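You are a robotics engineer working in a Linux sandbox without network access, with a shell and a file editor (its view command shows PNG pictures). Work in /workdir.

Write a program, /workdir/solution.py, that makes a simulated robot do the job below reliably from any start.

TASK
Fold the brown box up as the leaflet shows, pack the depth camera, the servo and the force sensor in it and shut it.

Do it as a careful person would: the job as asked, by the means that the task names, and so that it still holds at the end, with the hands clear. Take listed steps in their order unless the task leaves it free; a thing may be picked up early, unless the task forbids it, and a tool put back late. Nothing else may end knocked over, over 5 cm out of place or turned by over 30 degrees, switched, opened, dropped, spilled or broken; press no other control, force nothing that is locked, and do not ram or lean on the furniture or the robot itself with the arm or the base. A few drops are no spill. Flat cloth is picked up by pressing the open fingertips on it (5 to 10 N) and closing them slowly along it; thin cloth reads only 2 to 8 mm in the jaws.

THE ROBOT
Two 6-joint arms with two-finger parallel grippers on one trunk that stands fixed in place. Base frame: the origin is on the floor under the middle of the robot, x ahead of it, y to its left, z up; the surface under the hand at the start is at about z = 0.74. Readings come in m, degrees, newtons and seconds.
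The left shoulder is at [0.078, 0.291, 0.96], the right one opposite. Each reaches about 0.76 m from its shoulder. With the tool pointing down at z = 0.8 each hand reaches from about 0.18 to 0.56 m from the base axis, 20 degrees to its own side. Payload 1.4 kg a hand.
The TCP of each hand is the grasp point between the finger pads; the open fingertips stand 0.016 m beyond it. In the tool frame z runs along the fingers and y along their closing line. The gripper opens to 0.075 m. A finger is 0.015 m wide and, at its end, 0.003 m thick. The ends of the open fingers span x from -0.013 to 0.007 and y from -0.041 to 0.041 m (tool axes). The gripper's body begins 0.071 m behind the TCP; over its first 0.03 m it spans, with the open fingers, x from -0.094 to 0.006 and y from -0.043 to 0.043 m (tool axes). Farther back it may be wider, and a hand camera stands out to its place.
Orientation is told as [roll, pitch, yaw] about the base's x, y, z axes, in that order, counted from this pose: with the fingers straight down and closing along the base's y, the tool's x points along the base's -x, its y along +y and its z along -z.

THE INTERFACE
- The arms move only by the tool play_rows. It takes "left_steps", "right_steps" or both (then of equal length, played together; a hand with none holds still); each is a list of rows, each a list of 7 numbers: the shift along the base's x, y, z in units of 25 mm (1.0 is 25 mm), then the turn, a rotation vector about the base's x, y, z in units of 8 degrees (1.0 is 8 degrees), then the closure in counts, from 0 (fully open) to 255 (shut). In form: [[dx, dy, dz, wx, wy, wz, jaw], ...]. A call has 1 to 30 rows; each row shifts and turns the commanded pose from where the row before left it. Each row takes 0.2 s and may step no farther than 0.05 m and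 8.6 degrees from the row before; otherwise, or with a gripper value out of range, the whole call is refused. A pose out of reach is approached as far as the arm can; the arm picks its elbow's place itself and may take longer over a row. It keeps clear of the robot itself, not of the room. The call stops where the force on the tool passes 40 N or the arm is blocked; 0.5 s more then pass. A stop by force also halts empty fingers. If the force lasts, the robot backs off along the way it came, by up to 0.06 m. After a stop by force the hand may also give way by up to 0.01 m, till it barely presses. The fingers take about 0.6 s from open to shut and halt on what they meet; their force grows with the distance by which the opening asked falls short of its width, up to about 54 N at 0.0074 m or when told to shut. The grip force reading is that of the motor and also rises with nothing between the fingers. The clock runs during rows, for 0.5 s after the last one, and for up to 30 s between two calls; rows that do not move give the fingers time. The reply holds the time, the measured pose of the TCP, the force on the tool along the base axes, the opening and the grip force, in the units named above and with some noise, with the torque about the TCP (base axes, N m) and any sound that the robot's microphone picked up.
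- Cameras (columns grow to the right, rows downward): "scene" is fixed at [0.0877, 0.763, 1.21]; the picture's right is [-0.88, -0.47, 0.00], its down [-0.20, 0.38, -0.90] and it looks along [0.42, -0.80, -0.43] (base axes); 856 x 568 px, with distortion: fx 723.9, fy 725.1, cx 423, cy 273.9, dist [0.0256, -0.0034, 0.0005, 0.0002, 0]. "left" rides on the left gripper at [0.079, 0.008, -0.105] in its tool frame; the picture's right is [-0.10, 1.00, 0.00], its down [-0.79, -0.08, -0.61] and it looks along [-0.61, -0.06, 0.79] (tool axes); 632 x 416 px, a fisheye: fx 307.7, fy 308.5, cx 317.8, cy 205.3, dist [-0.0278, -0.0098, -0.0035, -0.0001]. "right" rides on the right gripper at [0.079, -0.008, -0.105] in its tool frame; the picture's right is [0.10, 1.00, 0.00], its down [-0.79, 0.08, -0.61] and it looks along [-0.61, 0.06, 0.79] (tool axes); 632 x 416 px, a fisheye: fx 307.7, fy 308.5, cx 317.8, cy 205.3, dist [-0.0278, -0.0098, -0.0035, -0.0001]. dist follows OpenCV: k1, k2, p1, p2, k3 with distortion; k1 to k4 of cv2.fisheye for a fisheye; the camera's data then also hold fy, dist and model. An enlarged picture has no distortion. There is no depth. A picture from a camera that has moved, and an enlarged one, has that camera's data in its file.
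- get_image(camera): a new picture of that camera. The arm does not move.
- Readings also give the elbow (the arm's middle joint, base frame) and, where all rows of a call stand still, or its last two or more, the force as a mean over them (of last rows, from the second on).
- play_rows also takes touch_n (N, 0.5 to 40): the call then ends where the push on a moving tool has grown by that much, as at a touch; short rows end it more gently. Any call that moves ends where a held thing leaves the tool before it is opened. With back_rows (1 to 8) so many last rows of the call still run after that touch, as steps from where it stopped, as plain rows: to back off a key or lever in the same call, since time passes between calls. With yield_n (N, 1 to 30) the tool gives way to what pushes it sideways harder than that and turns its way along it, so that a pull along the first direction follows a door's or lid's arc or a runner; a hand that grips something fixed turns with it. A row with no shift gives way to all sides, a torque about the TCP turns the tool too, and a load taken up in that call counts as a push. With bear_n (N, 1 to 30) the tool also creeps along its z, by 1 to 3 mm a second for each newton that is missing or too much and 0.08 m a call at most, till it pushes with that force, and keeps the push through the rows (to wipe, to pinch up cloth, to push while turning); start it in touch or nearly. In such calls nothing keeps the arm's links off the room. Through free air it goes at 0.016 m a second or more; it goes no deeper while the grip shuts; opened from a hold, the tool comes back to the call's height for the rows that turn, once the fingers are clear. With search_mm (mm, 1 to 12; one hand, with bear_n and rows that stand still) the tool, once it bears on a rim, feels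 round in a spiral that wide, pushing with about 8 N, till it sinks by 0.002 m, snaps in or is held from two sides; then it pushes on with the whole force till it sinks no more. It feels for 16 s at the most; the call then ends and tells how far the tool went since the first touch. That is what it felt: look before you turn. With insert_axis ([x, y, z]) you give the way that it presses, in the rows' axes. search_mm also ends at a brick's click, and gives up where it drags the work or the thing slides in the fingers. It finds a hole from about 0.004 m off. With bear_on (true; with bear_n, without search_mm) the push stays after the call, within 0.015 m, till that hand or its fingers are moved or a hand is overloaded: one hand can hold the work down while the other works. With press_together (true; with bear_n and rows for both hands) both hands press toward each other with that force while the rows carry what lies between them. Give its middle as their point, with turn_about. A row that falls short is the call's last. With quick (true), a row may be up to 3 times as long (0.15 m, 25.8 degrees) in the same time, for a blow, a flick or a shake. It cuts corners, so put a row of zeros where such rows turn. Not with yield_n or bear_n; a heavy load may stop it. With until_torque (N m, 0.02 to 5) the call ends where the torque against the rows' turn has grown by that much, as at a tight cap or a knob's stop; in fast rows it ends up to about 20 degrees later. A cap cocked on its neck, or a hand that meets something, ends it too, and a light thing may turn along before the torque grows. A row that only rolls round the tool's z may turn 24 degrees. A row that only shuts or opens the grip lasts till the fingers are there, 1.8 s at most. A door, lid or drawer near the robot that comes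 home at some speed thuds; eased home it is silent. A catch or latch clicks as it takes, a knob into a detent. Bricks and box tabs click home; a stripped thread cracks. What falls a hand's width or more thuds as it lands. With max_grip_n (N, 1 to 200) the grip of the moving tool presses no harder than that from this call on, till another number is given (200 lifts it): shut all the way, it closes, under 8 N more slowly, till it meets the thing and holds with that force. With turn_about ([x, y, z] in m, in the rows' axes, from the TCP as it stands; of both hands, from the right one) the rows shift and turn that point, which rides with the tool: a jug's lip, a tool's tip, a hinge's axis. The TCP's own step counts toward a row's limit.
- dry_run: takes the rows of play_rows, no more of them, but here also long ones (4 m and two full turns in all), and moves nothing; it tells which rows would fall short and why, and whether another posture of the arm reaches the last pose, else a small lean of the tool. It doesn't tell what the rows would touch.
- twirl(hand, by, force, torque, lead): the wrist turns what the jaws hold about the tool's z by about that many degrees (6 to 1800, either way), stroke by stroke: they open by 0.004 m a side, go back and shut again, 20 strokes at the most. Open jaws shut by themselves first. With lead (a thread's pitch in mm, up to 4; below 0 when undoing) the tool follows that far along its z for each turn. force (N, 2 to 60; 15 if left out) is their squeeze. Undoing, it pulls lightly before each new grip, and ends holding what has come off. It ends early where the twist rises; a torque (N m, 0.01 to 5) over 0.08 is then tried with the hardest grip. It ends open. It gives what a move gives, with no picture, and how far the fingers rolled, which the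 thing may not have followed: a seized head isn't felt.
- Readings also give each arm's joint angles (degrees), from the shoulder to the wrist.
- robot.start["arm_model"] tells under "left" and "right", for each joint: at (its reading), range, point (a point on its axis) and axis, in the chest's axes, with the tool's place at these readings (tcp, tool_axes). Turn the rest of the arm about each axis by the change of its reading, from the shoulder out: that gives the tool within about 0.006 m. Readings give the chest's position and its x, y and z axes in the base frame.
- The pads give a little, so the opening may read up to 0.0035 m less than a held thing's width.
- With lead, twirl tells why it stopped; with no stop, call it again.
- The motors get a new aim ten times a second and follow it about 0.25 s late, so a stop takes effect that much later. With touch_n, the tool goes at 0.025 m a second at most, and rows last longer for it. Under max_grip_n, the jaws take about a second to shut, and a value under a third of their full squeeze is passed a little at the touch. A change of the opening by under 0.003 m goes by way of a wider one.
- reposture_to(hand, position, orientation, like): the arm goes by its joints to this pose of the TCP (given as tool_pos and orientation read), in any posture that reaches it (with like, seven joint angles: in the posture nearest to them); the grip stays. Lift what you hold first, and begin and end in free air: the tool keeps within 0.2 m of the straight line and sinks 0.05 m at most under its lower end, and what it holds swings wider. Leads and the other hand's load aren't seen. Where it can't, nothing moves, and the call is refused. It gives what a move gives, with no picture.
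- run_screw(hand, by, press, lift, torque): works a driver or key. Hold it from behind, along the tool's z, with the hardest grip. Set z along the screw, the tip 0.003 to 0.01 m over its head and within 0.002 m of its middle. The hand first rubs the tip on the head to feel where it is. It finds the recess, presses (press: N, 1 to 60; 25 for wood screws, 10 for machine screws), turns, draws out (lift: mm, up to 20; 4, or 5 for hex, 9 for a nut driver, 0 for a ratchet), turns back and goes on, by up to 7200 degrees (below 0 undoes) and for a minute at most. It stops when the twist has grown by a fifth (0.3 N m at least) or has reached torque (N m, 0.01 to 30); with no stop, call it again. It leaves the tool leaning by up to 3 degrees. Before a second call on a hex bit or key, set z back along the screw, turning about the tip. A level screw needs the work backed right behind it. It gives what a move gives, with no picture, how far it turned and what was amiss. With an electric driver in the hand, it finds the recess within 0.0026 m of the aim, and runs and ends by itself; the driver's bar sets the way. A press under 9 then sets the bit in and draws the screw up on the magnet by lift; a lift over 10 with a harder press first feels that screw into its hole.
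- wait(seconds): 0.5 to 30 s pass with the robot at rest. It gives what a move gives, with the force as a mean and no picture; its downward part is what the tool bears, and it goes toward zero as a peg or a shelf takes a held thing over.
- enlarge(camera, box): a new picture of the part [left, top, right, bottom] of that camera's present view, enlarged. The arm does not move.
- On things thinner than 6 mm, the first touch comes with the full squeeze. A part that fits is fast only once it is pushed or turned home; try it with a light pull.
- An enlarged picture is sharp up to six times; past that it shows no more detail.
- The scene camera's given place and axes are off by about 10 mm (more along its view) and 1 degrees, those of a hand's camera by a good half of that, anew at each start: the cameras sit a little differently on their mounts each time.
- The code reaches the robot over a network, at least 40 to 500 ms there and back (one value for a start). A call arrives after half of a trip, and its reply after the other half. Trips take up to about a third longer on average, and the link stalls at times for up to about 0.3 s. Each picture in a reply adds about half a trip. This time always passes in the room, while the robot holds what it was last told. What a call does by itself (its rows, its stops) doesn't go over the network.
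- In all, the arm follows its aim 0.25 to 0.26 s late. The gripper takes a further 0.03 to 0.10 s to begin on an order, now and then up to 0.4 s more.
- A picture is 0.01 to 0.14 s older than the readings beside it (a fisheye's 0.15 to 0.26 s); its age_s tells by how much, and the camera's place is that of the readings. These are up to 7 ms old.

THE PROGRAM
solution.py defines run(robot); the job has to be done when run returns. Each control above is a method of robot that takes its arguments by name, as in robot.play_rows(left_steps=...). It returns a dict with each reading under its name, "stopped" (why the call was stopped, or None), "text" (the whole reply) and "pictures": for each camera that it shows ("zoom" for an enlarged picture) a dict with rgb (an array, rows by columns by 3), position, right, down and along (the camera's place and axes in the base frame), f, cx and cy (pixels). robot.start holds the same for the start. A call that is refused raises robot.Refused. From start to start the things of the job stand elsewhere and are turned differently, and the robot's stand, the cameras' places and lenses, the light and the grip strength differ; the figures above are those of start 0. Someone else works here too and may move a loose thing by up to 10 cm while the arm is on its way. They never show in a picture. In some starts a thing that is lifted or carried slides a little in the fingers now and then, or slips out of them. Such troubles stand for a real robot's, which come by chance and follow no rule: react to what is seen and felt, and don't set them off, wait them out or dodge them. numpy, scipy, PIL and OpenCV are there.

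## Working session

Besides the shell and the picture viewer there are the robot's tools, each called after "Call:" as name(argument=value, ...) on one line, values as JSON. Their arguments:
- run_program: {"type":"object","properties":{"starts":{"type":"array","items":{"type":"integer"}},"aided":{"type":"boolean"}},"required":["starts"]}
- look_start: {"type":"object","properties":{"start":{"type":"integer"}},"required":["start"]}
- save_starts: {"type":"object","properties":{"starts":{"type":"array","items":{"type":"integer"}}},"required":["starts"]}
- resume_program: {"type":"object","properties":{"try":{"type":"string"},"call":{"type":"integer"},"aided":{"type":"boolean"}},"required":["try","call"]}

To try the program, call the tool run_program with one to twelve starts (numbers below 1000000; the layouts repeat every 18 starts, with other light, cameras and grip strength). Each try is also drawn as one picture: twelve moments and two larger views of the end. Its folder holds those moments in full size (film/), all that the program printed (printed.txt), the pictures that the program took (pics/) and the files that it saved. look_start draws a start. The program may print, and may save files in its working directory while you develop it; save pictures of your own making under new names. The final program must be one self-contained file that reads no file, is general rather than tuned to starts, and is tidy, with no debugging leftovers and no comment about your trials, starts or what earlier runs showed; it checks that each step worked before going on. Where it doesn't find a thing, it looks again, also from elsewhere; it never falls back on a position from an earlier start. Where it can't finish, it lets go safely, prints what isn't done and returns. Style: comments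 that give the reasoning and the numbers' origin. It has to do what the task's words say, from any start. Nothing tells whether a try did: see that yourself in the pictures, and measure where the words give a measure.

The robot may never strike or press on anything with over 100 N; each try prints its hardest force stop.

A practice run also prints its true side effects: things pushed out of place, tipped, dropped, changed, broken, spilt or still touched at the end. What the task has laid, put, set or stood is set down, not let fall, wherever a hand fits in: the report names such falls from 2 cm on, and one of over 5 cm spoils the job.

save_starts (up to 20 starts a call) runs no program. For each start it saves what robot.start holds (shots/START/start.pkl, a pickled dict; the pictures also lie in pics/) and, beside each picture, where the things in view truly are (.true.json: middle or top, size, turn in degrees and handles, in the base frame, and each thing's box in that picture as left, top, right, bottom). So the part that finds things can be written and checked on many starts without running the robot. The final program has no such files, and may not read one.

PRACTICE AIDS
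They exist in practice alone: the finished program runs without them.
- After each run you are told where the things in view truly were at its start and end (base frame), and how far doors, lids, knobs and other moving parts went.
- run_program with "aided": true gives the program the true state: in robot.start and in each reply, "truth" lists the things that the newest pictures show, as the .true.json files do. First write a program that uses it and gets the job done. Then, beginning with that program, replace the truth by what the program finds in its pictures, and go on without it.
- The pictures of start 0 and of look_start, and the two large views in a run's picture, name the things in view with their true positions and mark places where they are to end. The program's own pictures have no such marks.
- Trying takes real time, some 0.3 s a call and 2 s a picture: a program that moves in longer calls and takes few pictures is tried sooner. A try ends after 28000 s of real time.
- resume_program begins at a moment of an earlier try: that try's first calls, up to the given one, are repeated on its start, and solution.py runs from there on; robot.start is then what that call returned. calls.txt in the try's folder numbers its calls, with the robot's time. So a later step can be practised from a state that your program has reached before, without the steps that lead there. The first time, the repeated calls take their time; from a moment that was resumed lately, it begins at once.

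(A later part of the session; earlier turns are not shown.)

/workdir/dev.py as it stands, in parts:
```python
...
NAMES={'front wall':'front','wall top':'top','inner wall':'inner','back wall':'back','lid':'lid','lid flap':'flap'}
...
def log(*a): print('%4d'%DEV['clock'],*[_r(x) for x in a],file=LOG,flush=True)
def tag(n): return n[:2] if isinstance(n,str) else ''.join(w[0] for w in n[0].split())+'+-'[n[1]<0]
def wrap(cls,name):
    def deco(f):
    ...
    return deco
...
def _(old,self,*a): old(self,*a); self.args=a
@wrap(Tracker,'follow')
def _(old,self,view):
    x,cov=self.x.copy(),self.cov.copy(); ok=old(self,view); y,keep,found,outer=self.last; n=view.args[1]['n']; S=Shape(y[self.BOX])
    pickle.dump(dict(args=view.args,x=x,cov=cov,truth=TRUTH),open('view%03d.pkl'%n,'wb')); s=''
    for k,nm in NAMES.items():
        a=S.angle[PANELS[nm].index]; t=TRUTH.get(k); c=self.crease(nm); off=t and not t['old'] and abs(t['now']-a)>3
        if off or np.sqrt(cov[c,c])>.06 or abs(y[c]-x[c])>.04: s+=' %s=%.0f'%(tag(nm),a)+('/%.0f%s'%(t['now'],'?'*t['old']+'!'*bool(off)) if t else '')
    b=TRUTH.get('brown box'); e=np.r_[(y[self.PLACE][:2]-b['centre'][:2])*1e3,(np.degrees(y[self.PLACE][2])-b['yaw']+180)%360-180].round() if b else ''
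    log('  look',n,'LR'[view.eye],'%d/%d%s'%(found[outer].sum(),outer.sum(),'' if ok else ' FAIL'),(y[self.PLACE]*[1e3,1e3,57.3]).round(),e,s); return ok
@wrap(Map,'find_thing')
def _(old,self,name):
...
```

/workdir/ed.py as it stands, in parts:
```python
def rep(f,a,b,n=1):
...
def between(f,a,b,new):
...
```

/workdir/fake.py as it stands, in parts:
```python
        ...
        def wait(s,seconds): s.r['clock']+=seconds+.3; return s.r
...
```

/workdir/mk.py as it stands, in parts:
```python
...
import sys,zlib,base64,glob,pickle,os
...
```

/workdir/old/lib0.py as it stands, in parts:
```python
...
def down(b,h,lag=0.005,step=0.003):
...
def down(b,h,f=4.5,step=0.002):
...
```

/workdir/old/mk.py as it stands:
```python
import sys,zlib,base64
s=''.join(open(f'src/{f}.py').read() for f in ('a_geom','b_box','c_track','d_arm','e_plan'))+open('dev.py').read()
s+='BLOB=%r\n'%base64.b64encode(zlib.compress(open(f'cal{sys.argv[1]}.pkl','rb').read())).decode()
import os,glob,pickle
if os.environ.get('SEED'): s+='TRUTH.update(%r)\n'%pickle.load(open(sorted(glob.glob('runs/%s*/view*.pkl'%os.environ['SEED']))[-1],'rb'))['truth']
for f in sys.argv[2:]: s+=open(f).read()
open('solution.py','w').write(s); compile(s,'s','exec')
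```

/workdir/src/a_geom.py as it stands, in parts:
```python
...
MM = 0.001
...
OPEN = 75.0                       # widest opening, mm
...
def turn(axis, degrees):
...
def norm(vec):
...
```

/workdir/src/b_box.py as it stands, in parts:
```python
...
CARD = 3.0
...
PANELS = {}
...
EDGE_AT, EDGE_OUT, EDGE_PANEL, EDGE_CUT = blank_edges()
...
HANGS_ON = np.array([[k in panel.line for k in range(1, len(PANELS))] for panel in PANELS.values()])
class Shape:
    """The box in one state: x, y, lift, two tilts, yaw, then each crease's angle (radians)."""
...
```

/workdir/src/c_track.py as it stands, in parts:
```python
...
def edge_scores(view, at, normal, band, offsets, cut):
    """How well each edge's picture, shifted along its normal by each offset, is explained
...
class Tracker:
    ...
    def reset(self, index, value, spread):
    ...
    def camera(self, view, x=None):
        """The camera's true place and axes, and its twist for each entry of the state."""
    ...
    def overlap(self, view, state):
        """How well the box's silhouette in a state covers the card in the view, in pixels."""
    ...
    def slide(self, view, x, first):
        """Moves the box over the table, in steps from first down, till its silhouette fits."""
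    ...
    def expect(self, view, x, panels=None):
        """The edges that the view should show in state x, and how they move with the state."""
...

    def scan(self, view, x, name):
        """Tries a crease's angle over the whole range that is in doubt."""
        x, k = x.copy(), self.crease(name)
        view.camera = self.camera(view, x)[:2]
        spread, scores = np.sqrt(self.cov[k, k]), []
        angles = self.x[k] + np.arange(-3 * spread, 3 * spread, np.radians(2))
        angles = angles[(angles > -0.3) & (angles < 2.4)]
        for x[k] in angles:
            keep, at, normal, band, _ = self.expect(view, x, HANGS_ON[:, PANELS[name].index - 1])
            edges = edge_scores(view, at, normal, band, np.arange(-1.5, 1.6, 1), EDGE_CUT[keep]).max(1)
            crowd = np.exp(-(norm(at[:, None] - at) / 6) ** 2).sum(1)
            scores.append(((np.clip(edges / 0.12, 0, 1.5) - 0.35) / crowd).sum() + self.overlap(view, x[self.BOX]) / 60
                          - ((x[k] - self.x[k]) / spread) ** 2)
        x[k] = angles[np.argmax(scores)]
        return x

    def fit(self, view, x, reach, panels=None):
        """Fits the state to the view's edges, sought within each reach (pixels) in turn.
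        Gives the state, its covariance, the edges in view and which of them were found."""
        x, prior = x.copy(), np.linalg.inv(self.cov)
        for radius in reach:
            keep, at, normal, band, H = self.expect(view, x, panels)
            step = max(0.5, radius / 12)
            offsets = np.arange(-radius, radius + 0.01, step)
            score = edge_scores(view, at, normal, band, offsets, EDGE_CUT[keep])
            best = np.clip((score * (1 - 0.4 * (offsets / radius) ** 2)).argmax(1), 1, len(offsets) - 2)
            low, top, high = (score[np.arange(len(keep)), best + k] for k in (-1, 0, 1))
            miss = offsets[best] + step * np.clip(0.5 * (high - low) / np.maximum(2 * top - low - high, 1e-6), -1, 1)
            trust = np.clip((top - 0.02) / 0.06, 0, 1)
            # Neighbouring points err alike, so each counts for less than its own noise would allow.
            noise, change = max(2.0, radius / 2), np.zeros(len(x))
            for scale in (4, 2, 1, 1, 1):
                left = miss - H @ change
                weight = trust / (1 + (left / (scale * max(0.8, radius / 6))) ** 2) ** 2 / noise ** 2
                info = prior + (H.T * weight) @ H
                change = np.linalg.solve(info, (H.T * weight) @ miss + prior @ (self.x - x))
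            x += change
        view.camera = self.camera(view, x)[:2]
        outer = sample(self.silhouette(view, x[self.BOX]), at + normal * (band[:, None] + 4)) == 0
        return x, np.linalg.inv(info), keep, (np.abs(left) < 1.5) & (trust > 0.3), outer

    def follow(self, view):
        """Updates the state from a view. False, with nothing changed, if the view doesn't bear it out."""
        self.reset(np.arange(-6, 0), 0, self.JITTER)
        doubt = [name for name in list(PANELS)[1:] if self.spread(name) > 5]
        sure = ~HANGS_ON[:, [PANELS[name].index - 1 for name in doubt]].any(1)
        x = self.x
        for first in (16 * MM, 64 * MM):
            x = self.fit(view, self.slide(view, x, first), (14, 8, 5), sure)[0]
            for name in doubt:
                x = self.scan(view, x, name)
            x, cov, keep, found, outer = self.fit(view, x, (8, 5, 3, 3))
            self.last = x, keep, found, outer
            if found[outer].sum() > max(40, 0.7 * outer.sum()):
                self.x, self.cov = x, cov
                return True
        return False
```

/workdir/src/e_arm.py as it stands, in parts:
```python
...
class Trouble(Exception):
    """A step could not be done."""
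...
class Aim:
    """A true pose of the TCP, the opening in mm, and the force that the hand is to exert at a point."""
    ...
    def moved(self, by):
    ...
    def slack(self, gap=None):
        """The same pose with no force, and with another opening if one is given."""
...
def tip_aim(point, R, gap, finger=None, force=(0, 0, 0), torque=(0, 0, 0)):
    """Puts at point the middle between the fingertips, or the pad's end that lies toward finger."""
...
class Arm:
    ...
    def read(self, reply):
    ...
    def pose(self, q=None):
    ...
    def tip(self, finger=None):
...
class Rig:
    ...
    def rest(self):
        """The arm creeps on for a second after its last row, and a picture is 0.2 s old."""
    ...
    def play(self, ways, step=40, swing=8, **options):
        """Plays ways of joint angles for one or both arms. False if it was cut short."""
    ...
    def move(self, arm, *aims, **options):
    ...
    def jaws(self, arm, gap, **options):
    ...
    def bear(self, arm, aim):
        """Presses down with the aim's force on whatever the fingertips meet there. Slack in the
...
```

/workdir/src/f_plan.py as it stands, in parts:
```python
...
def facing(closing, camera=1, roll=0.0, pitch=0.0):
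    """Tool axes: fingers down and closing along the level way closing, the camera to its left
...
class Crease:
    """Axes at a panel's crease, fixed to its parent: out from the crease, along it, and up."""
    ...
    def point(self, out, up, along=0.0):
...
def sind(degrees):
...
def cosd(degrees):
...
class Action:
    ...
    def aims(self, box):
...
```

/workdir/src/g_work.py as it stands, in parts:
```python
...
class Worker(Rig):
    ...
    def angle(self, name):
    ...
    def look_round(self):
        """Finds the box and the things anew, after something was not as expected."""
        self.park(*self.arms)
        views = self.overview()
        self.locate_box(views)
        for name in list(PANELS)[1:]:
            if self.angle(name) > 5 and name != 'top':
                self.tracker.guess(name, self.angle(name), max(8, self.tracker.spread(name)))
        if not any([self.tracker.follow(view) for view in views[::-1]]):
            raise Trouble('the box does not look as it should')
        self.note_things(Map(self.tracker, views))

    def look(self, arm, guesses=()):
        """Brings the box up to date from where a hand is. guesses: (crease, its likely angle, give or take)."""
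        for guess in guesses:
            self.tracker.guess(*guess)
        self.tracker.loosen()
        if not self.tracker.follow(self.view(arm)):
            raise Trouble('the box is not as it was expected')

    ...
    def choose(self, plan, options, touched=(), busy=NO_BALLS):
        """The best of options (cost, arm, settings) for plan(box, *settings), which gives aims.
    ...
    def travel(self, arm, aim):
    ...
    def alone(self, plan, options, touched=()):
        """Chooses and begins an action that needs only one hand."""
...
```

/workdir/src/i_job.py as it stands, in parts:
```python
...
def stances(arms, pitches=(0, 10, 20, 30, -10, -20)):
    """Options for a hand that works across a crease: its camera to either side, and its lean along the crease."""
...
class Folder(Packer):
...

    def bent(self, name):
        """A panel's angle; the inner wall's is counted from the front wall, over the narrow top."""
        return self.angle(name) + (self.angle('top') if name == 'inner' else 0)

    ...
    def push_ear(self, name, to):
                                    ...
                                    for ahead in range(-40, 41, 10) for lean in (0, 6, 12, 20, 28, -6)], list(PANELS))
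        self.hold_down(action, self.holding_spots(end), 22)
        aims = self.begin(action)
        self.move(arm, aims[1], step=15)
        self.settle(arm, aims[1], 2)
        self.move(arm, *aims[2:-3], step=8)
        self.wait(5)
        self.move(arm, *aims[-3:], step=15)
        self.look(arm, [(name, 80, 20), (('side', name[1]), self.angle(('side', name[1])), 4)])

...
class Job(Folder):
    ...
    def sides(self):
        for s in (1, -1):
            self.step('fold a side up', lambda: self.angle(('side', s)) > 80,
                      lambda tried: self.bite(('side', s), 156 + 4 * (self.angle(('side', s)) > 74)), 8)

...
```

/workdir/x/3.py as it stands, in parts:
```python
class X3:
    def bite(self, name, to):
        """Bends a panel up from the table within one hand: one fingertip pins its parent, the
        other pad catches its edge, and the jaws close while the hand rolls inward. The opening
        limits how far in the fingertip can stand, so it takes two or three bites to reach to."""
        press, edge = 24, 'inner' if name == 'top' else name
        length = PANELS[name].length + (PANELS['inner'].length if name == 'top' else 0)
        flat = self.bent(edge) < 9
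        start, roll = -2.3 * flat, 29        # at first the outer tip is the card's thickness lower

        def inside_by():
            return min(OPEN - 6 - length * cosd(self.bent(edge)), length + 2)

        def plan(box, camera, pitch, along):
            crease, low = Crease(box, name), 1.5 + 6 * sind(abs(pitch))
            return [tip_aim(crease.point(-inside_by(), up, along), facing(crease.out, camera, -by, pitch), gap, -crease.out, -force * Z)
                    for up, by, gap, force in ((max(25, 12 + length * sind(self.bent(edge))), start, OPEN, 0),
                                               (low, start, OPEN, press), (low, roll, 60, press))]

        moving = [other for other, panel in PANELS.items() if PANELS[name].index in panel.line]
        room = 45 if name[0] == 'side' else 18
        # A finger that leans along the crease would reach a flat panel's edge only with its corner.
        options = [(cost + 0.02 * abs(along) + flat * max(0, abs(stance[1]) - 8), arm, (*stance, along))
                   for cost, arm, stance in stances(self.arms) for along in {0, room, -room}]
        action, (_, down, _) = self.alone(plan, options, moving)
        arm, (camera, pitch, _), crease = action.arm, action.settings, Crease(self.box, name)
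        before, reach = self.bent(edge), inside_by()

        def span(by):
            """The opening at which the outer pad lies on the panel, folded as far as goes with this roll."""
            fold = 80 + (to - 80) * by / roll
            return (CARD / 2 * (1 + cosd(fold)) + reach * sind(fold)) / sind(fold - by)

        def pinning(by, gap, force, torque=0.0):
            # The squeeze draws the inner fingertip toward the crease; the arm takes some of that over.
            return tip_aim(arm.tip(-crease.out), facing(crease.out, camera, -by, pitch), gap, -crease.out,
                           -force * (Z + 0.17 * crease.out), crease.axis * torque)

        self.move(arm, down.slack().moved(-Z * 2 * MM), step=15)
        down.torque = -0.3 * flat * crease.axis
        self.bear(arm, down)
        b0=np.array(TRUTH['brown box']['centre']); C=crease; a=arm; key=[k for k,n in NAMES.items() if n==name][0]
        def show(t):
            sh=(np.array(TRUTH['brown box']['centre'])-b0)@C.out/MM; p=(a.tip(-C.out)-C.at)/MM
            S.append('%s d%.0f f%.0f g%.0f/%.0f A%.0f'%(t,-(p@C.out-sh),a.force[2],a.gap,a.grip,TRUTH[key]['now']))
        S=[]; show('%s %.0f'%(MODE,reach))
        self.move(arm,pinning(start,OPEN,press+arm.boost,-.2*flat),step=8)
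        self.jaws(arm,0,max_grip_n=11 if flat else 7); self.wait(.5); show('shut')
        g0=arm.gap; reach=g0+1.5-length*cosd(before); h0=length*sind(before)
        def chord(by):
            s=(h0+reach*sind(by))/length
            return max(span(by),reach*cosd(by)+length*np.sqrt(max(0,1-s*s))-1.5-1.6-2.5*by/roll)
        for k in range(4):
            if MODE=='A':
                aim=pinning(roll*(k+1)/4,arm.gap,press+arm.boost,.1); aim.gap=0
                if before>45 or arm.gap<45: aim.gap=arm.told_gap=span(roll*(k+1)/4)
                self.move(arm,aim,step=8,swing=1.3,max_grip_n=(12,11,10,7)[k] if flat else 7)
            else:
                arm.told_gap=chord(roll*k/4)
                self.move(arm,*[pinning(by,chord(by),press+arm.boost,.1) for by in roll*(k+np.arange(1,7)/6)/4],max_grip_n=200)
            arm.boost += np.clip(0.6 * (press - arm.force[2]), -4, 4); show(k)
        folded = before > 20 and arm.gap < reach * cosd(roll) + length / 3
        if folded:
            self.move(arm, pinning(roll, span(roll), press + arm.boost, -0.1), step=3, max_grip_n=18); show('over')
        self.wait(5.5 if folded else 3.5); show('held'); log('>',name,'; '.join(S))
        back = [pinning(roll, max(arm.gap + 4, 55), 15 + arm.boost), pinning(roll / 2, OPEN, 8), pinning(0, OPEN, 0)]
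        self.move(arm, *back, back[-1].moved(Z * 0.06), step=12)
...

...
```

```bash
cd /workdir && cat ed.py && cat > /tmp/e1.py <<'EOF'
from ed import *
between('c_track','    def scan(self, view, x, name):','    def fit(self, view','''    def scan(self, view, x, name, angles, panels):
        """How well a view bears out each of a crease's angles, going by the edges of some panels."""
        x, k, scores = x.copy(), self.crease(name), []
        view.camera = self.camera(view, x)[:2]
        for x[k] in angles:
            keep, at, normal, band, _ = self.expect(view, x, panels)
            edges = edge_scores(view, at, normal, band, np.arange(-1.5, 1.6, 1), EDGE_CUT[keep]).max(1)
            crowd = np.exp(-(norm(at[:, None] - at) / 6) ** 2).sum(1)
            scores.append(((np.clip(edges / 0.12, 0, 1.5) - 0.35) / crowd).sum() + self.overlap(view, x[self.BOX]) / 60)
        return np.array(scores)

''')
s=open('src/c_track.py').read()
s=s[:s.index('    def follow(self, view):')]+'''    def follow(self, *views):
        """Updates the state from views of the box at rest. False, with nothing changed, if none bears it out."""
        def hanging(names):
            return HANGS_ON[:, [PANELS[name].index - 1 for name in names]].any(1)

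        doubt = [name for name in list(PANELS)[1:] if self.spread(name) > 5]
        before, fits = (self.x.copy(), self.cov.copy()), [self.x] * len(views)
        for first in (16 * MM, 64 * MM):
            self.reset(np.arange(-6, 0), 0, self.JITTER)
            fits = [self.fit(view, self.slide(view, x, first), (14, 8, 5), ~hanging(doubt))[0] for view, x in zip(views, fits)]
            for done, name in enumerate(doubt, 1):
                k, spread = self.crease(name), np.radians(self.spread(name))
                angles = self.x[k] + np.arange(-3 * spread, 3 * spread, np.radians(2))
                angles, panels = angles[(angles > -0.4) & (angles < 2.2)], hanging([name]) & ~hanging(doubt[done:])
                scores = sum(self.scan(view, x, name, angles, panels) for view, x in zip(views, fits))
                for x in fits:
                    x[k] = angles[np.argmax(scores - ((angles - self.x[k]) / spread) ** 2)]
                self.reset(k, x[k], np.radians(2.5))
            borne = False
            for view, x in zip(views, fits):
                self.reset(np.arange(-6, 0), 0, self.JITTER)
                x, cov, keep, found, outer = self.fit(view, x, (8, 5, 3, 3))
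                view.last = x, keep, found, outer
                if found[outer].sum() > max(40, 0.7 * outer.sum()):
                    self.x, self.cov, borne = x, cov, True
            if borne:
                return True
            self.x, self.cov = before[0].copy(), before[1].copy()
        return False
'''
open('src/c_track.py','w').write(s)
rep('g_work','''        if not any([self.tracker.follow(view) for view in views[::-1]]):''','''        if not self.tracker.follow(*views[::-1]):''')
rep('g_work','''    def look(self, arm, guesses=()):
        """Brings the box up to date from where a hand is. guesses: (crease, its likely angle, give or take)."""''','''    def look(self, arm, guesses=(), earlier=()):
        """Brings the box up to date from where a hand is, and from earlier views of it as it is now.
        guesses: (crease, its likely angle, give or take)."""''')
rep('g_work','''        if not self.tracker.follow(self.view(arm)):
            raise Trouble('the box is not as''','''        if not self.tracker.follow(*earlier, self.view(arm)):
            raise Trouble('the box is not as''')
between('i_job','    def bite(self, name, to):','    def bent(self, name):','''    def bite(self, name, to):
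        """Bends a panel up from the table within one hand: one fingertip pins its parent, the
        other pad catches its edge, and the jaws close while the hand rolls inward. The opening
        limits how far in the fingertip can stand, so it takes two or three bites to reach to."""
        press, edge = 21, 'inner' if name == 'top' else name
        length = PANELS[name].length + (PANELS['inner'].length if name == 'top' else 0)
        flat = self.bent(edge) < 7
        start, roll = -2.8 * flat, 29        # at first the outer tip is a good card's thickness lower

        def inside_by():
            return min(OPEN - 6 - length * cosd(self.bent(edge)), length + 2)

        def plan(box, camera, pitch, along):
            crease, low = Crease(box, name), 1.5 + 6 * sind(abs(pitch))
            return [tip_aim(crease.point(-inside_by(), up, along), facing(crease.out, camera, -by, pitch), gap, -crease.out, -force * Z)
                    for up, by, gap, force in ((max(25, 12 + length * sind(self.bent(edge))), start, OPEN, 0),
                                               (low, start, OPEN, press), (low, roll, 60, press))]

        moving = [other for other, panel in PANELS.items() if PANELS[name].index in panel.line]
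        room = 45 if name[0] == 'side' else 18
        # A finger that leans along the crease would reach a flat panel's edge only with its corner.
        options = [(cost + 0.02 * abs(along) + flat * max(0, abs(stance[1]) - 8), arm, (*stance, along))
                   for cost, arm, stance in stances(self.arms) for along in {0, room, -room}]
        action, (_, down, _) = self.alone(plan, options, moving)
        arm, crease, before, reach = action.arm, Crease(self.box, name), self.bent(edge), inside_by()
        self.move(arm, down.slack().moved(-Z * 2 * MM), step=15, max_grip_n=200)
        self.bear(arm, down)
        # The links flex under the press, unseen by the readings: so the roll is counted from the pose as now read.
        landed = arm.pose()[1]

        def pinning(by, gap, force):
            # The squeeze draws the inner fingertip toward the crease; the arm takes a little of that over.
            return tip_aim(arm.tip(-crease.out), turn(crease.axis, by - start) @ landed, gap, -crease.out,
                           -force * (Z + 0.1 * by / roll * crease.out))

        def chord(by):
            """The opening at which the outer pad stays on the edge of a panel that lay flat."""
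            return reach * cosd(by) + np.sqrt(length ** 2 - (reach * sind(by)) ** 2)

        def span(by):
            """The opening at which the outer pad lies on the panel, folded as far as goes with this roll."""
            fold = 80 + (to - 80) * by / roll
            return (CARD / 2 * (1 + cosd(fold)) + reach * sind(fold)) / sind(fold - by)

        if flat:
            # Only friction lifts a flat edge. The jaws close a little faster than the chord shrinks,
            # so the inner fingertip slides and the squeeze stays as hard as it can be.
            for gap in length + reach - np.array([5, 8, 11]):
                self.play({arm: [(arm.told_q, now) for now in np.arange(gap, arm.told_gap, 1.2)[::-1]]})
                if arm.grip > 9.5:
                    break
        else:
            self.jaws(arm, 0, max_grip_n=7)
        for quarter in range(4):
            rolls = roll * (quarter + np.arange(1, 7) / 6) / 4
            if flat:
                gaps = gap + chord(rolls) - chord(0) - 4 * rolls / roll
            else:
                gaps = span(rolls) * (arm.gap < 45)
            self.move(arm, *[pinning(by, now, press + arm.boost) for by, now in zip(rolls, gaps)])
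            arm.boost += np.clip(0.6 * (press + 2 - arm.force[2]), -4, 4)
        folded = before > 20 and arm.gap < reach * cosd(roll) + length / 3
        if folded:
            self.jaws(arm, span(roll), max_grip_n=16)
        self.wait(5.5 if folded else 3.5)
        back = [pinning(roll, max(arm.gap + 4, 55), 13 + arm.boost), pinning(roll / 2, OPEN, 8), pinning(0, OPEN, 0)]
        self.move(arm, *back, back[-1].moved(Z * 0.06), step=12)
        guesses = [('top', 9, 3), ('inner', 8, 10)] if name == 'top' else [(name, before + 25, 35)]
        # A side that is folded right over levers its ears back against the flat walls.
        guesses += [(ear, self.angle(ear) - 2, 6) for ear in moving[1:] if name[0] == 'side' and before > 20]
        self.look_across(arm, crease.out, guesses)

    def look_across(self, arm, out, guesses):
        """Looks at a panel from above and from beyond its edge: in any one view it may be seen edge-on,
        or its edge may move along the line of sight."""
        above = self.view(arm)
        p, R = arm.pose()

        def plan(_, shift, yaw):
            return [Aim(p + shift * MM * out, turn(Z, yaw) @ R, OPEN)]

        options = [(abs(70 - shift - 88 * out @ turn(Z, yaw) @ R[:, 0]) / 5 + abs(yaw) / 50, arm, (shift, yaw))
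                   for shift in (-20, 0, 30, 60) for yaw in (0, 25, -25, 50, -50)]
        self.travel(arm, self.choose(plan, options).aims(self.box)[0])
        self.look(arm, guesses, [above])

''')
rep('i_job',"self.look(arm, [(name, 80, 20), ((","self.look(arm, [(name, 75, 33), ((")
rep('i_job','''lambda: self.angle(('side', s)) > 80,
                      lambda tried: self.bite(('side', s), 156 + 4 * (self.angle(('side', s)) > 74)), 8)''','''lambda: self.angle(('side', s)) > 76, lambda _: self.bite(('side', s), 154), 8)''')
s=open('dev.py').read()
a=s.index("@wrap(Tracker,'follow')"); b=s.index("@wrap(Map,'find_thing')")
s=s[:a]+'''@wrap(Tracker,'follow')
def _(old,self,*views):
    view=views[-1]; x,cov=self.x.copy(),self.cov.copy(); ok=old(self,*views); y=self.x if ok else view.last[0]; n=view.args[1]['n']; S=Shape(y[self.BOX])
    pickle.dump(dict(args=view.args,more=[v.args for v in views[:-1]],x=x,cov=cov,truth=TRUTH),open('view%03d.pkl'%n,'wb')); s=''
    for k,nm in NAMES.items():
        a=S.angle[PANELS[nm].index]; t=TRUTH.get(k); c=self.crease(nm); off=t and not t['old'] and abs(t['now']-a)>3
        if off or np.sqrt(cov[c,c])>.06 or abs(y[c]-x[c])>.04: s+=' %s=%.0f'%(tag(nm),a)+('/%.0f%s'%(t['now'],'?'*t['old']+'!'*bool(off)) if t else '')
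    b=TRUTH.get('brown box'); e=np.r_[(y[self.PLACE][:2]-b['centre'][:2])*1e3,(np.degrees(y[self.PLACE][2])-b['yaw']+180)%360-180].round() if b else ''
    log('  look',n,'LR'[view.eye],','.join('%d/%d'%(v.last[2][v.last[3]].sum(),v.last[3].sum()) for v in views)+('' if ok else ' FAIL'),(y[self.PLACE]*[1e3,1e3,57.3]).round(),e,s); return ok
'''+s[b:]
open('dev.py','w').write(s)
EOF
python3 /tmp/e1.py 2>&1 || (cp /tmp/e1.py e1_.py && python3 e1_.py; rm e1_.py); cat fake.py | head -80
```

```text
def rep(f,a,b,n=1):
    p='/workdir/src/'+f if '.' in f and not f.startswith(('dev','fake','off')) else f
    s=open(p).read(); assert s.count(a)>=1,(f,a); assert n==0 or s.count(a)==n,(f,a,s.count(a)); open(p,'w').write(s.replace(a,b))
def between(f,a,b,new):
    p='/workdir/src/'+f if not f.startswith(('dev','fake','off')) else f
    s=open(p).read(); i=s.index(a); j=s.index(b,i+1) if b else len(s); open(p,'w').write(s[:i]+new+s[j:])
Traceback (most recent call last):
  File "/tmp/e1.py", line 2, in <module>
    between('c_track','    def scan(self, view, x, name):','    def fit(self, view','''    def scan(self, view, x, name, angles, panels):
    ~~~~~~~^^^^^^^^^^^^^^^^^^^^^^^^^^^^^^^^^^^^^^^^^^^^^^^^^^^^^^^^^^^^^^^^^^^^^^^^^^^^^^^^^^^^^^^^^^^^^^^^^^^^^^^^^^^^^^^^^^^^^^^^^^^^^^
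  File "/workdir/ed.py", line 6, in between
    s=open(p).read(); i=s.index(a); j=s.index(b,i+1) if b else len(s); open(p,'w').write(s[:i]+new+s[j:])
      ~~~~^^^
FileNotFoundError: [Errno 2] No such file or directory: '/workdir/src/c_track'
# kinematic dry test of solution.py (dev build) with stubbed vision and ideal outcomes.  fake.py START...
import sys,pickle,json,glob,os,time,numpy as np
from scipy.spatial.transform import Rotation as Rot
def layout(s):
    T={}
    for f in glob.glob(f'/workdir/shots/{s}/pics/*.true.json'):
        t=json.load(open(f))
        for x in (t if isinstance(t,list) else t['things']): T[x['name']]=x
    return T
def one(s):
    st=pickle.load(open(f'/workdir/shots/{s}/start.pkl','rb')); T=layout(s)
    os.makedirs(f'/workdir/runs/fk_{s}',exist_ok=True); os.chdir(f'/workdir/runs/fk_{s}'); M={}; exec(compile(open('/workdir/solution.py').read(),'solution.py','exec'),M)
    W=dict(hold=None); M['print']=lambda *a,**k:k and print(*a,**k)
    class R:
        class Refused(Exception): pass
        def __init__(s): s.start=dict(st); s.r=dict(s.start,text='',stopped=None); del s.r['pictures']; s.K={n:M['Chain'](st['arm_model'][n],st['chest position']) for n in('left','right')}
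        def wait(s,seconds): s.r['clock']+=seconds+.3; return s.r
        def get_image(s,camera): return dict(pictures=st['pictures'],text='',stopped=None)
        def dry_run(s,**k): return dict(text='')
        def play_rows(s,**k):
            for n in s.K:
                for r in k.get(n+'_steps',[]):
                    r=np.array(r); assert np.linalg.norm(r[:3])<=2 and np.linalg.norm(r[3:6])<=1.075 and 0<=r[6]<=255,r
                    p,O,q=W.get('c'+n) or (s.r[n+'_tool_pos'],Rot.from_euler('xyz',s.r[n+'_orientation'],degrees=True),np.radians(s.r[n+'_joint angles'])[[0,1,3,4,5,6]])
                    p=p+r[:3]*.025; O=Rot.from_rotvec(r[3:6]*8,degrees=True)*O; A=O.as_matrix()@M['DOWN']; K=s.K[n]; q1=K.solve(p,A,q); gap=max(W.get(n,0),.075*(1-r[6]/255))
                    if K.margin(q1)<0: M['log']('LIMIT',n,None if q1 is None else np.degrees(q1).round())
                    if M['off_trunk'](p,A)<-15: M['log']('TRUNK',n,M['off_trunk'](p,A))
                    q=q if q1 is None else q1; W['c'+n]=p,O,q; tip=min((p+A@[0,k*gap/2,.016] for k in(1,-1)),key=lambda t:t[2]); F=np.zeros(3)
                    if tip[2]<.742:
                        ax,pt=K.forward(q)[2:]; Jc=np.cross(ax,tip-pt).T; C=Jc/M['Arm'].STIFFNESS@Jc.T; F[2]=(.742-tip[2])/C[2,2]
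                        if gap>.005: F[:2]=-W.get('F',F*0)[:2]; F[2]-=C[2,:2]@F[:2]/C[2,2]
                        q=q+Jc.T@F/M['Arm'].STIFFNESS; p,A=K.forward(q)[:2]
                    s.r.update({n+'_tool_pos':p,n+'_orientation':Rot.from_matrix(A@M['DOWN']).as_euler('xyz',degrees=True),n+'_finger_gap':gap,n+'_contact_force':F if tip[2]<.76 else np.array([0,0,24]),n+'_joint angles':np.insert(np.degrees(q),2,0)})
            s.r['clock']+=.8+.2*len(k.get('left_steps') or k['right_steps']); return s.r
    J,Tr=M['Job'],M['Tracker']; pl=lambda t:np.r_[t['centre'][:2],np.radians(t['yaw'])]
    def survey(self):
        self.tracker.x[Tr.PLACE]=b=pl(T['brown box']); self.things={n:pl(T[n]) if n in T else np.array([.4,(-.35,.38,.28)[i],0]) for i,n in enumerate(M['THINGS'])}
        f=f'/workdir/shots/{s}/room.pkl'
        self.leaflet,self.edge=pickle.load(open(f,'rb'))[:2] if os.path.exists(f) else (np.zeros((0,3)),(np.array([1.,0]),b[0]-.2))
        if os.path.exists(f): self.things=pickle.load(open(f,'rb'))[2]
    J.survey=survey; J.view=lambda self,arm:None; Tr.follow=lambda self,v:True; J.look_round=lambda self:None
    def see_thing(self,view,name,near):
        if W.get('to') is not None and W['hold']: self.things[name]=W['to'](self.box)[[0,1,3]]; W.update(to=None,hold=None,left=0,right=0)
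        else: W['hold']=name; W.update(left=M['THINGS'][name][0][1]*.002,right=M['THINGS'][name][0][1]*.002)
    J.see_thing=see_thing
    def after(name,f,pre=None):
        old=getattr(J,name)
        def new(self,*a,**k):
            if pre: pre(self,*a)
            r=old(self,*a,**k); f(self,r,*a); return r
        setattr(J,name,new)
    after('choose',lambda self,r,plan,*a:W.update(to=r.settings[2]) if 'carry' in plan.__qualname__ else None)
    after('drag',lambda self,r:self.tracker.x.__setitem__(Tr.PLACE,self.place))
    after('push_ear',lambda self,r,n,to:self.tracker.guess(n,89,1))
    after('latch',lambda self,r:setattr(self,'clicks',2))
    after('raise_back',lambda self,r:W.update(left=0,right=0),lambda self:W.update({self.roles()[0].name:.008}))
    old=J.move; J.move=lambda self,arm,*a,**k:(W.update(F=a[-1].force),old(self,arm,*a,**k))[1]
    r=R(); t=time.time(); M['run'](r); L=open('log.txt').read().split('\n')
    print(s,'clock %d cpu %d'%(r.r['clock'],time.time()-t),'LIMIT',sum('LIMIT' in l for l in L),'TRUNK',sum('TRUNK' in l for l in L),'aside',sum('SET_AS' in l for l in L),*[l[:200] for l in L if 'TROUBLE' in l][:1],*[l[:200] for l in L if 'EXC' in l],flush=True)
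for s in sys.argv[1:]: one(s)Traceback (most recent call last):
  File "/workdir/e1_.py", line 2, in <module>
    between('c_track','    def scan(self, view, x, name):','    def fit(self, view','''    def scan(self, view, x, name, angles, panels):
    ~~~~~~~^^^^^^^^^^^^^^^^^^^^^^^^^^^^^^^^^^^^^^^^^^^^^^^^^^^^^^^^^^^^^^^^^^^^^^^^^^^^^^^^^^^^^^^^^^^^^^^^^^^^^^^^^^^^^^^^^^^^^^^^^^^^^^
            """How well a view bears out each of a crease's angles, going by the edges of some panels."""
            ^^^^^^^^^^^^^^^^^^^^^^^^^^^^^^^^^^^^^^^^^^^^^^^^^^^^^^^^^^^^^^^^^^^^^^^^^^^^^^^^^^^^^^^^^^^^^
    ...<8 lines>...
    
    
    ''')
    ^^^^
  File "/workdir/ed.py", line 6, in between
    s=open(p).read(); i=s.index(a); j=s.index(b,i+1) if b else len(s); open(p,'w').write(s[:i]+new+s[j:])
      ~~~~^^^
FileNotFoundError: [Errno 2] No such file or directory: '/workdir/src/c_track'
```

```bash
cd /workdir && cat > ed.py <<'EOF'
def _p(f):
    f=f if '.' in f else f+'.py'
    return '/workdir/'+(f if f.startswith(('dev','fake','off')) else 'src/'+f)
def rep(f,a,b,n=1):
    p=_p(f); s=open(p).read(); assert s.count(a)>=1,(f,a); assert n==0 or s.count(a)==n,(f,a,s.count(a)); open(p,'w').write(s.replace(a,b))
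def between(f,a,b,new):
    p=_p(f); s=open(p).read(); i=s.index(a); j=s.index(b,i+1) if b else len(s); open(p,'w').write(s[:i]+new+s[j:])
EOF
python3 /tmp/e1.py && sed -i 's/Tr.follow=lambda self,v:True/Tr.follow=lambda self,*v:True/' fake.py
python3 mk.py && python3 fake.py 6
```

```text
6 clock 358 cpu 6 LIMIT 0 TRUNK 0 aside 0  231 TROUBLE bite OutOfReach('the left arm cannot reach its place') [move way]  358 EXC fold a side up Trouble('it did not work') [run:2052 sides:1923 step:1893]
```

Call:
run_program(starts=[6,3,12,1], aided=true)

```text
start 6: the program ran to its end; ended at 1648 s after 841 calls; force stops 0; side effects: none; picture: runs/056_start6/film.png
truly, at the start (base frame, m): brown box middle [0.382, -0.057, 0.741], turned -156.0 degrees; depth camera middle [0.273, -0.378, 0.75], turned -25.0 degrees; brown box inside top [0.382, -0.059, 0.743], turned -156.0 degrees; servo middle [0.338, 0.31, 0.75], turned -15.0 degrees; force sensor middle [0.208, 0.145, 0.749], turned -21.0 degrees; brown box right back ear middle [0.316, -0.188, 0.741], turned to 0.0 degrees (shut 90.0, open 0.0); brown box right lid wing middle [0.362, -0.265, 0.741], turned to 0.0 degrees (shut 90.0, open 0.0); brown box back wall middle [0.42, -0.141, 0.741], turned to -0.0 degrees (shut 90.0, open 0.0); brown box right side middle [0.278, -0.105, 0.741], turned to 0.0 degrees (shut 90.0, open 0.0); brown box lid middle [0.455, -0.22, 0.741], turned to -0.0 degrees (shut 90.0, open 0.0); brown box inner wall middle [0.323, 0.073, 0.741], turned to 0.0 degrees (shut 90.0, open 0.0); brown box lid flap middle [0.489, -0.295, 0.741], turned to 0.0 degrees (shut 90.0, open 0.0); brown box wall top middle [0.333, 0.05, 0.741], turned to -0.0 degrees (shut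 90.0, open 0.0); brown box front wall middle [0.344, 0.026, 0.741], turned to -0.0 degrees (shut 90.0, open 0.0); brown box right front ear middle [0.239, -0.019, 0.741], turned to -0.0 degrees (shut 90.0, open 0.0); brown box left back ear middle [0.523, -0.094, 0.741], turned to 0.0 degrees (shut 90.0, open 0.0)
truly, at the end (base frame, m): brown box middle [0.364, 0.069, 0.741], turned -179.0 degrees; depth camera middle [0.273, -0.378, 0.75], turned -25.0 degrees; brown box inside top [0.364, 0.067, 0.743], turned -179.0 degrees; servo middle [0.338, 0.31, 0.75], turned -15.0 degrees; force sensor middle [0.208, 0.145, 0.749], turned -21.0 degrees; brown box lid flap middle [0.368, -0.121, 0.876], turned to 67.9 degrees (shut 90.0, open 0.0); brown box left lid wing middle [0.454, -0.069, 0.83], turned to 90.5 degrees (shut 90.0, open 0.0); brown box lid middle [0.368, -0.081, 0.816], turned to 0.1 degrees (shut 90.0, open 0.0); brown box wall top middle [0.363, 0.135, 0.787], turned to 82.6 degrees (shut 90.0, open 0.0); brown box right lid wing middle [0.28, -0.073, 0.83], turned to 89.2 degrees (shut 90.0, open 0.0); brown box front wall middle [0.363, 0.138, 0.764], turned to 89.4 degrees (shut 90.0, open 0.0); brown box inner wall middle [0.363, 0.131, 0.765], turned to 96.4 degrees (shut 90.0, open 0.0); brown box left side middle [0.456, 0.071, 0.764], turned to 89.0 degrees (shut 90.0, open 0.0); brown box right side middle [0.273, 0.067, 0.764], turned to 89.0 degrees (shut 90.0, open 0.0); brown box back wall middle [0.366, -0.017, 0.757], turned to 42.6 degrees (shut 90.0, open 0.0); brown box left back ear middle [0.432, 0.004, 0.764], turned to 88.7 degrees (shut 90.0, open 0.0)
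truly, parts that move: brown box right back ear turns from 90 (shut) to 0 (open) degrees: 0 at the start, -8.9 to 151.3 on the way, 88.5 at the end; brown box right lid wing turns from 90 (shut) to 0 (open) degrees: 0 at the start, 0 to 156.7 on the way, 89.2 at the end; brown box back wall turns from 90 (shut) to 0 (open) degrees: -0 at the start, -0.6 to 90.5 on the way, 42.6 at the end; brown box right side turns from 90 (shut) to 0 (open) degrees: 0 at the start, 0 to 138.7 on the way, 89 at the end; brown box lid turns from 90 (shut) to 0 (open) degrees: -0 at the start, -0.2 to 9.5 on the way, 0.1 at the end; brown box inner wall turns from 90 (shut) to 0 (open) degrees: 0 at the start, -1.4 to 110.6 on the way, 96.4 at the end; brown box lid flap turns from 90 (shut) to 0 (open) degrees: 0 at the start, 0 to 116.2 on the way, 67.9 at the end; brown box wall top turns from 90 (shut) to 0 (open) degrees: -0 at the start, -0 to 97.8 on the way, 82.6 at the end
pack the force sensor: the fingers met something on their way to the force sensor; looking again
pack the force sensor: the fingers met something on their way to the force sensor; looking again
pack the force sensor: the fingers met something on their way to the force sensor; looking again
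pack the force sensor: the fingers met something on their way to the force sensor; looking again
pack the force sensor: the fingers met something on their way to the force sensor; looking again
pack the force sensor: the fingers met something on their way to the force sensor; looking again
pack the force sensor: the fingers met something on their way to the force sensor; looking again

start 3: the program ran to its end; ended at 184 s after 115 calls; force stops 0; side effects: none; picture: runs/056_start3/film.png
truly, at the start (base frame, m): brown box middle [0.336, 0.061, 0.741], turned -155.0 degrees; depth camera middle [0.436, -0.336, 0.75], turned 10.0 degrees; brown box inside top [0.337, 0.059, 0.743], turned -155.0 degrees; servo middle [0.368, 0.387, 0.75], turned -136.0 degrees; force sensor middle [0.251, 0.277, 0.749], turned -132.0 degrees; brown box left front ear middle [0.4, 0.194, 0.741], turned to -0.0 degrees (shut 90.0, open 0.0); brown box inner wall middle [0.276, 0.191, 0.741], turned to 0.0 degrees (shut 90.0, open 0.0); brown box right back ear middle [0.27, -0.07, 0.741], turned to 0.0 degrees (shut 90.0, open 0.0); brown box wall top middle [0.287, 0.168, 0.741], turned to -0.0 degrees (shut 90.0, open 0.0); brown box right lid wing middle [0.317, -0.147, 0.741], turned to 0.0 degrees (shut 90.0, open 0.0); brown box front wall middle [0.297, 0.144, 0.741], turned to -0.0 degrees (shut 90.0, open 0.0); brown box right side middle [0.232, 0.013, 0.741], turned to 0.0 degrees (shut 90.0, open 0.0); brown box back wall middle [0.374, -0.023, 0.741], turned to -0.0 degrees (shut 90.0, open 0.0); brown box lid middle [0.41, -0.101, 0.741], turned to -0.0 degrees (shut 90.0, open 0.0); brown box left side middle [0.44, 0.109, 0.741],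 turned to 0.0 degrees (shut 90.0, open 0.0); brown box right front ear middle [0.193, 0.099, 0.741], turned to -0.0 degrees (shut 90.0, open 0.0)
truly, at the end (base frame, m): brown box middle [0.392, 0.077, 0.742], turned -166.0 degrees; depth camera middle [0.436, -0.336, 0.75], turned 10.0 degrees; brown box inside top [0.393, 0.075, 0.743], turned -166.0 degrees; servo middle [0.368, 0.387, 0.75], turned -136.0 degrees; force sensor middle [0.251, 0.277, 0.749], turned -132.0 degrees; brown box lid middle [0.436, -0.096, 0.741], turned to 0.0 degrees (shut 90.0, open 0.0); brown box front wall middle [0.37, 0.166, 0.742], turned to -0.2 degrees (shut 90.0, open 0.0); brown box wall top middle [0.364, 0.191, 0.742], turned to 0.6 degrees (shut 90.0, open 0.0); brown box inner wall middle [0.357, 0.216, 0.742], turned to -0.0 degrees (shut 90.0, open 0.0); brown box left front ear middle [0.48, 0.196, 0.742], turned to 0.0 degrees (shut 90.0, open 0.0); brown box lid flap middle [0.456, -0.176, 0.742], turned to 0.1 degrees (shut 90.0, open 0.0); brown box back wall middle [0.415, -0.012, 0.742], turned to 0.1 degrees (shut 90.0, open 0.0); brown box right lid wing middle [0.336, -0.124, 0.742], turned to 0.2 degrees (shut 90.0, open 0.0); brown box left lid wing middle [0.537, -0.073, 0.742], turned to 0.2 degrees (shut 90.0, open 0.0); brown box left side middle [0.503, 0.105, 0.742], turned to 0.0 degrees (shut 90.0, open 0.0); brown box right back ear middle [0.304, -0.039, 0.742], turned to 0.1 degrees (shut 90.0, open 0.0)
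truly, parts that move: brown box left front ear turns from 90 (shut) to 0 (open) degrees: -0 at the start, -0 to -0 on the way, 0 at the end; brown box inner wall turns from 90 (shut) to 0 (open) degrees: 0 at the start, 0 to 0 on the way, -0 at the end; brown box right back ear turns from 90 (shut) to 0 (open) degrees: 0 at the start, 0 to 0.1 on the way, 0.1 at the end; brown box wall top turns from 90 (shut) to 0 (open) degrees: -0 at the start, -0 to 0.6 on the way, 0.6 at the end; brown box right lid wing turns from 90 (shut) to 0 (open) degrees: 0 at the start, 0 to 0.2 on the way, 0.2 at the end; brown box front wall turns from 90 (shut) to 0 (open) degrees: -0 at the start, -0.2 to -0 on the way, -0.2 at the end; brown box right side turns from 90 (shut) to 0 (open) degrees: 0 at the start, 0 to 0 on the way, 0 at the end; brown box back wall turns from 90 (shut) to 0 (open) degrees: -0 at the start, -0 to 0.1 on the way, 0.1 at the end

start 12: the program ran to its end; ended at 722 s after 379 calls; force stops 0; side effects: none; picture: runs/056_start12/film.png
truly, at the start (base frame, m): brown box middle [0.445, -0.088, 0.741], turned 174.0 degrees; depth camera middle [0.4, -0.495, 0.75], turned -95.0 degrees; brown box inside top [0.445, -0.09, 0.743], turned 174.0 degrees; servo middle [0.335, 0.106, 0.75], turned 89.0 degrees; force sensor middle [0.442, 0.105, 0.749], turned -168.0 degrees; brown box right front ear middle [0.341, 0.017, 0.741], turned to -0.0 degrees (shut 90.0, open 0.0); brown box inner wall middle [0.46, 0.054, 0.741], turned to 0.0 degrees (shut 90.0, open 0.0); brown box wall top middle [0.457, 0.029, 0.741], turned to -0.0 degrees (shut 90.0, open 0.0); brown box front wall middle [0.455, 0.003, 0.741], turned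 to -0.0 degrees (shut 90.0, open 0.0); brown box right side middle [0.331, -0.076, 0.741], turned to 0.0 degrees (shut 90.0, open 0.0); brown box right back ear middle [0.322, -0.167, 0.741], turned to 0.0 degrees (shut 90.0, open 0.0); brown box right lid wing middle [0.323, -0.257, 0.741], turned to 0.0 degrees (shut 90.0, open 0.0); brown box back wall middle [0.436, -0.179, 0.741], turned to -0.0 degrees (shut 90.0, open 0.0); brown box left front ear middle [0.568, -0.006, 0.741], turned to -0.0 degrees (shut 90.0, open 0.0); brown box lid middle [0.427, -0.265, 0.741], turned to -0.0 degrees (shut 90.0, open 0.0); brown box left side middle [0.559, -0.1, 0.741], turned to 0.0 degrees (shut 90.0, open 0.0)
truly, at the end (base frame, m): brown box middle [0.385, 0.05, 0.741], turned -176.0 degrees; depth camera middle [0.4, -0.495, 0.75], turned -95.0 degrees; brown box inside top [0.385, 0.049, 0.743], turned -176.0 degrees; servo middle [0.349, 0.314, 0.75], turned 88.0 degrees; force sensor middle [0.451, 0.315, 0.749], turned -168.0 degrees; brown box left side middle [0.497, 0.057, 0.751], turned to 26.0 degrees (shut 90.0, open 0.0); brown box left front ear middle [0.49, 0.152, 0.751], turned to 0.2 degrees (shut 90.0, open 0.0); brown box front wall middle [0.379, 0.142, 0.742], turned to 0.9 degrees (shut 90.0, open 0.0); brown box wall top middle [0.377, 0.168, 0.742], turned to 0.5 degrees (shut 90.0, open 0.0); brown box left back ear middle [0.502, -0.033, 0.751], turned to 0.3 degrees (shut 90.0, open 0.0); brown box inner wall middle [0.376, 0.193, 0.743], turned to -0.0 degrees (shut 90.0, open 0.0); brown box back wall middle [0.391, -0.041, 0.742], turned to 0.1 degrees (shut 90.0, open 0.0); brown box right side middle [0.289, 0.044, 0.764], turned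 to 77.1 degrees (shut 90.0, open 0.0); brown box right front ear middle [0.282, 0.138, 0.763], turned to -0.9 degrees (shut 90.0, open 0.0); brown box left lid wing middle [0.5, -0.124, 0.742], turned to 0.2 degrees (shut 90.0, open 0.0); brown box right back ear middle [0.294, -0.047, 0.763], turned to -1.1 degrees (shut 90.0, open 0.0)
truly, parts that move: brown box right front ear turns from 90 (shut) to 0 (open) degrees: -0 at the start, -1.3 to 0.1 on the way, -0.9 at the end; brown box inner wall turns from 90 (shut) to 0 (open) degrees: 0 at the start, 0 to 0 on the way, -0 at the end; brown box wall top turns from 90 (shut) to 0 (open) degrees: -0 at the start, -0 to 1.3 on the way, 0.5 at the end; brown box front wall turns from 90 (shut) to 0 (open) degrees: -0 at the start, -0.1 to 0.9 on the way, 0.9 at the end; brown box right side turns from 90 (shut) to 0 (open) degrees: 0 at the start, 0 to 134.1 on the way, 77.1 at the end; brown box right back ear turns from 90 (shut) to 0 (open) degrees: 0 at the start, -1.3 to 0.1 on the way, -1.1 at the end; brown box right lid wing turns from 90 (shut) to 0 (open) degrees: 0 at the start, 0 to 0.3 on the way, 0.3 at the end; brown box back wall turns from 90 (shut) to 0 (open) degrees: -0 at the start, -0 to 0.2 on the way, 0.1 at the end

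start 1: the program ran to its end; ended at 800 s after 451 calls; force stops 0; side effects: kit lid is still touched; picture: runs/056_start1/film.png
truly, at the start (base frame, m): brown box middle [0.336, -0.061, 0.741], turned -153.0 degrees; depth camera middle [0.356, -0.464, 0.75], turned -171.0 degrees; brown box inside top [0.337, -0.062, 0.743], turned -153.0 degrees; servo middle [0.499, 0.259, 0.75], turned -87.0 degrees; force sensor middle [0.574, 0.187, 0.749], turned 70.0 degrees; brown box right back ear middle [0.277, -0.194, 0.741], turned to 0.0 degrees (shut 90.0, open 0.0); brown box right side middle [0.235, -0.113, 0.741], turned to 0.0 degrees (shut 90.0, open 0.0); brown box back wall middle [0.378, -0.142, 0.741], turned to -0.0 degrees (shut 90.0, open 0.0); brown box right lid wing middle [0.327, -0.269, 0.741], turned to 0.0 degrees (shut 90.0, open 0.0); brown box lid middle [0.418, -0.219, 0.741], turned to -0.0 degrees (shut 90.0, open 0.0); brown box right front ear middle [0.191, -0.029, 0.741], turned to -0.0 degrees (shut 90.0, open 0.0); brown box front wall middle [0.294, 0.021, 0.741], turned to -0.0 degrees (shut 90.0, open 0.0); brown box left back ear middle [0.479, -0.089, 0.741], turned to 0.0 degrees (shut 90.0, open 0.0); brown box wall top middle [0.282, 0.044, 0.741], turned to -0.0 degrees (shut 90.0, open 0.0); brown box lid flap middle [0.456, -0.292, 0.741], turned to 0.0 degrees (shut 90.0, open 0.0); brown box left side middle [0.437, -0.008, 0.741], turned to 0.0 degrees (shut 90.0, open 0.0)
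truly, at the end (base frame, m): brown box middle [0.411, 0.073, 0.742], turned -179.0 degrees; depth camera middle [0.356, -0.464, 0.75], turned -171.0 degrees; brown box inside top [0.411, 0.071, 0.743], turned -179.0 degrees; servo middle [0.492, 0.324, 0.75], turned -88.0 degrees; force sensor middle [0.399, 0.321, 0.749], turned 71.0 degrees; brown box lid middle [0.414, -0.106, 0.741], turned to 0.1 degrees (shut 90.0, open 0.0); brown box back wall middle [0.412, -0.019, 0.741], turned to -0.1 degrees (shut 90.0, open 0.0); brown box right back ear middle [0.34, 0.005, 0.769], turned to 87.6 degrees (shut 90.0, open 0.0); brown box left lid wing middle [0.518, -0.107, 0.742], turned to 0.5 degrees (shut 90.0, open 0.0); brown box right lid wing middle [0.31, -0.11, 0.742], turned to 0.3 degrees (shut 90.0, open 0.0); brown box left front ear middle [0.522, 0.169, 0.749], turned to -0.9 degrees (shut 90.0, open 0.0); brown box front wall middle [0.409, 0.164, 0.742], turned to 0.0 degrees (shut 90.0, open 0.0); brown box lid flap middle [0.415, -0.188, 0.742], turned to 0.2 degrees (shut 90.0, open 0.0); brown box wall top middle [0.409, 0.19, 0.742], turned to -0.1 degrees (shut 90.0, open 0.0); brown box left side middle [0.524, 0.075, 0.75], turned to 20.7 degrees (shut 90.0, open 0.0); brown box left back ear middle [0.516, 0.008, 0.773], turned to 89.3 degrees (shut 90.0, open 0.0)
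truly, parts that move: brown box right back ear turns from 90 (shut) to 0 (open) degrees: 0 at the start, -6.8 to 147.4 on the way, 87.6 at the end; brown box right side turns from 90 (shut) to 0 (open) degrees: 0 at the start, 0 to 137.7 on the way, 76.9 at the end; brown box back wall turns from 90 (shut) to 0 (open) degrees: -0 at the start, -0.3 to 0.7 on the way, -0.1 at the end; brown box right lid wing turns from 90 (shut) to 0 (open) degrees: 0 at the start, 0 to 0.3 on the way, 0.3 at the end; brown box lid turns from 90 (shut) to 0 (open) degrees: -0 at the start, -0.2 to 0.1 on the way, 0.1 at the end; brown box right front ear turns from 90 (shut) to 0 (open) degrees: -0 at the start, -6.8 to 152.5 on the way, 89.1 at the end; brown box front wall turns from 90 (shut) to 0 (open) degrees: -0 at the start, -0.2 to 0.6 on the way, 0 at the end; brown box left back ear turns from 90 (shut) to 0 (open) degrees: 0 at the start, -4.3 to 153.1 on the way, 89.3 at the end
fold an ear in: the box is not as it was expected; looking again
```

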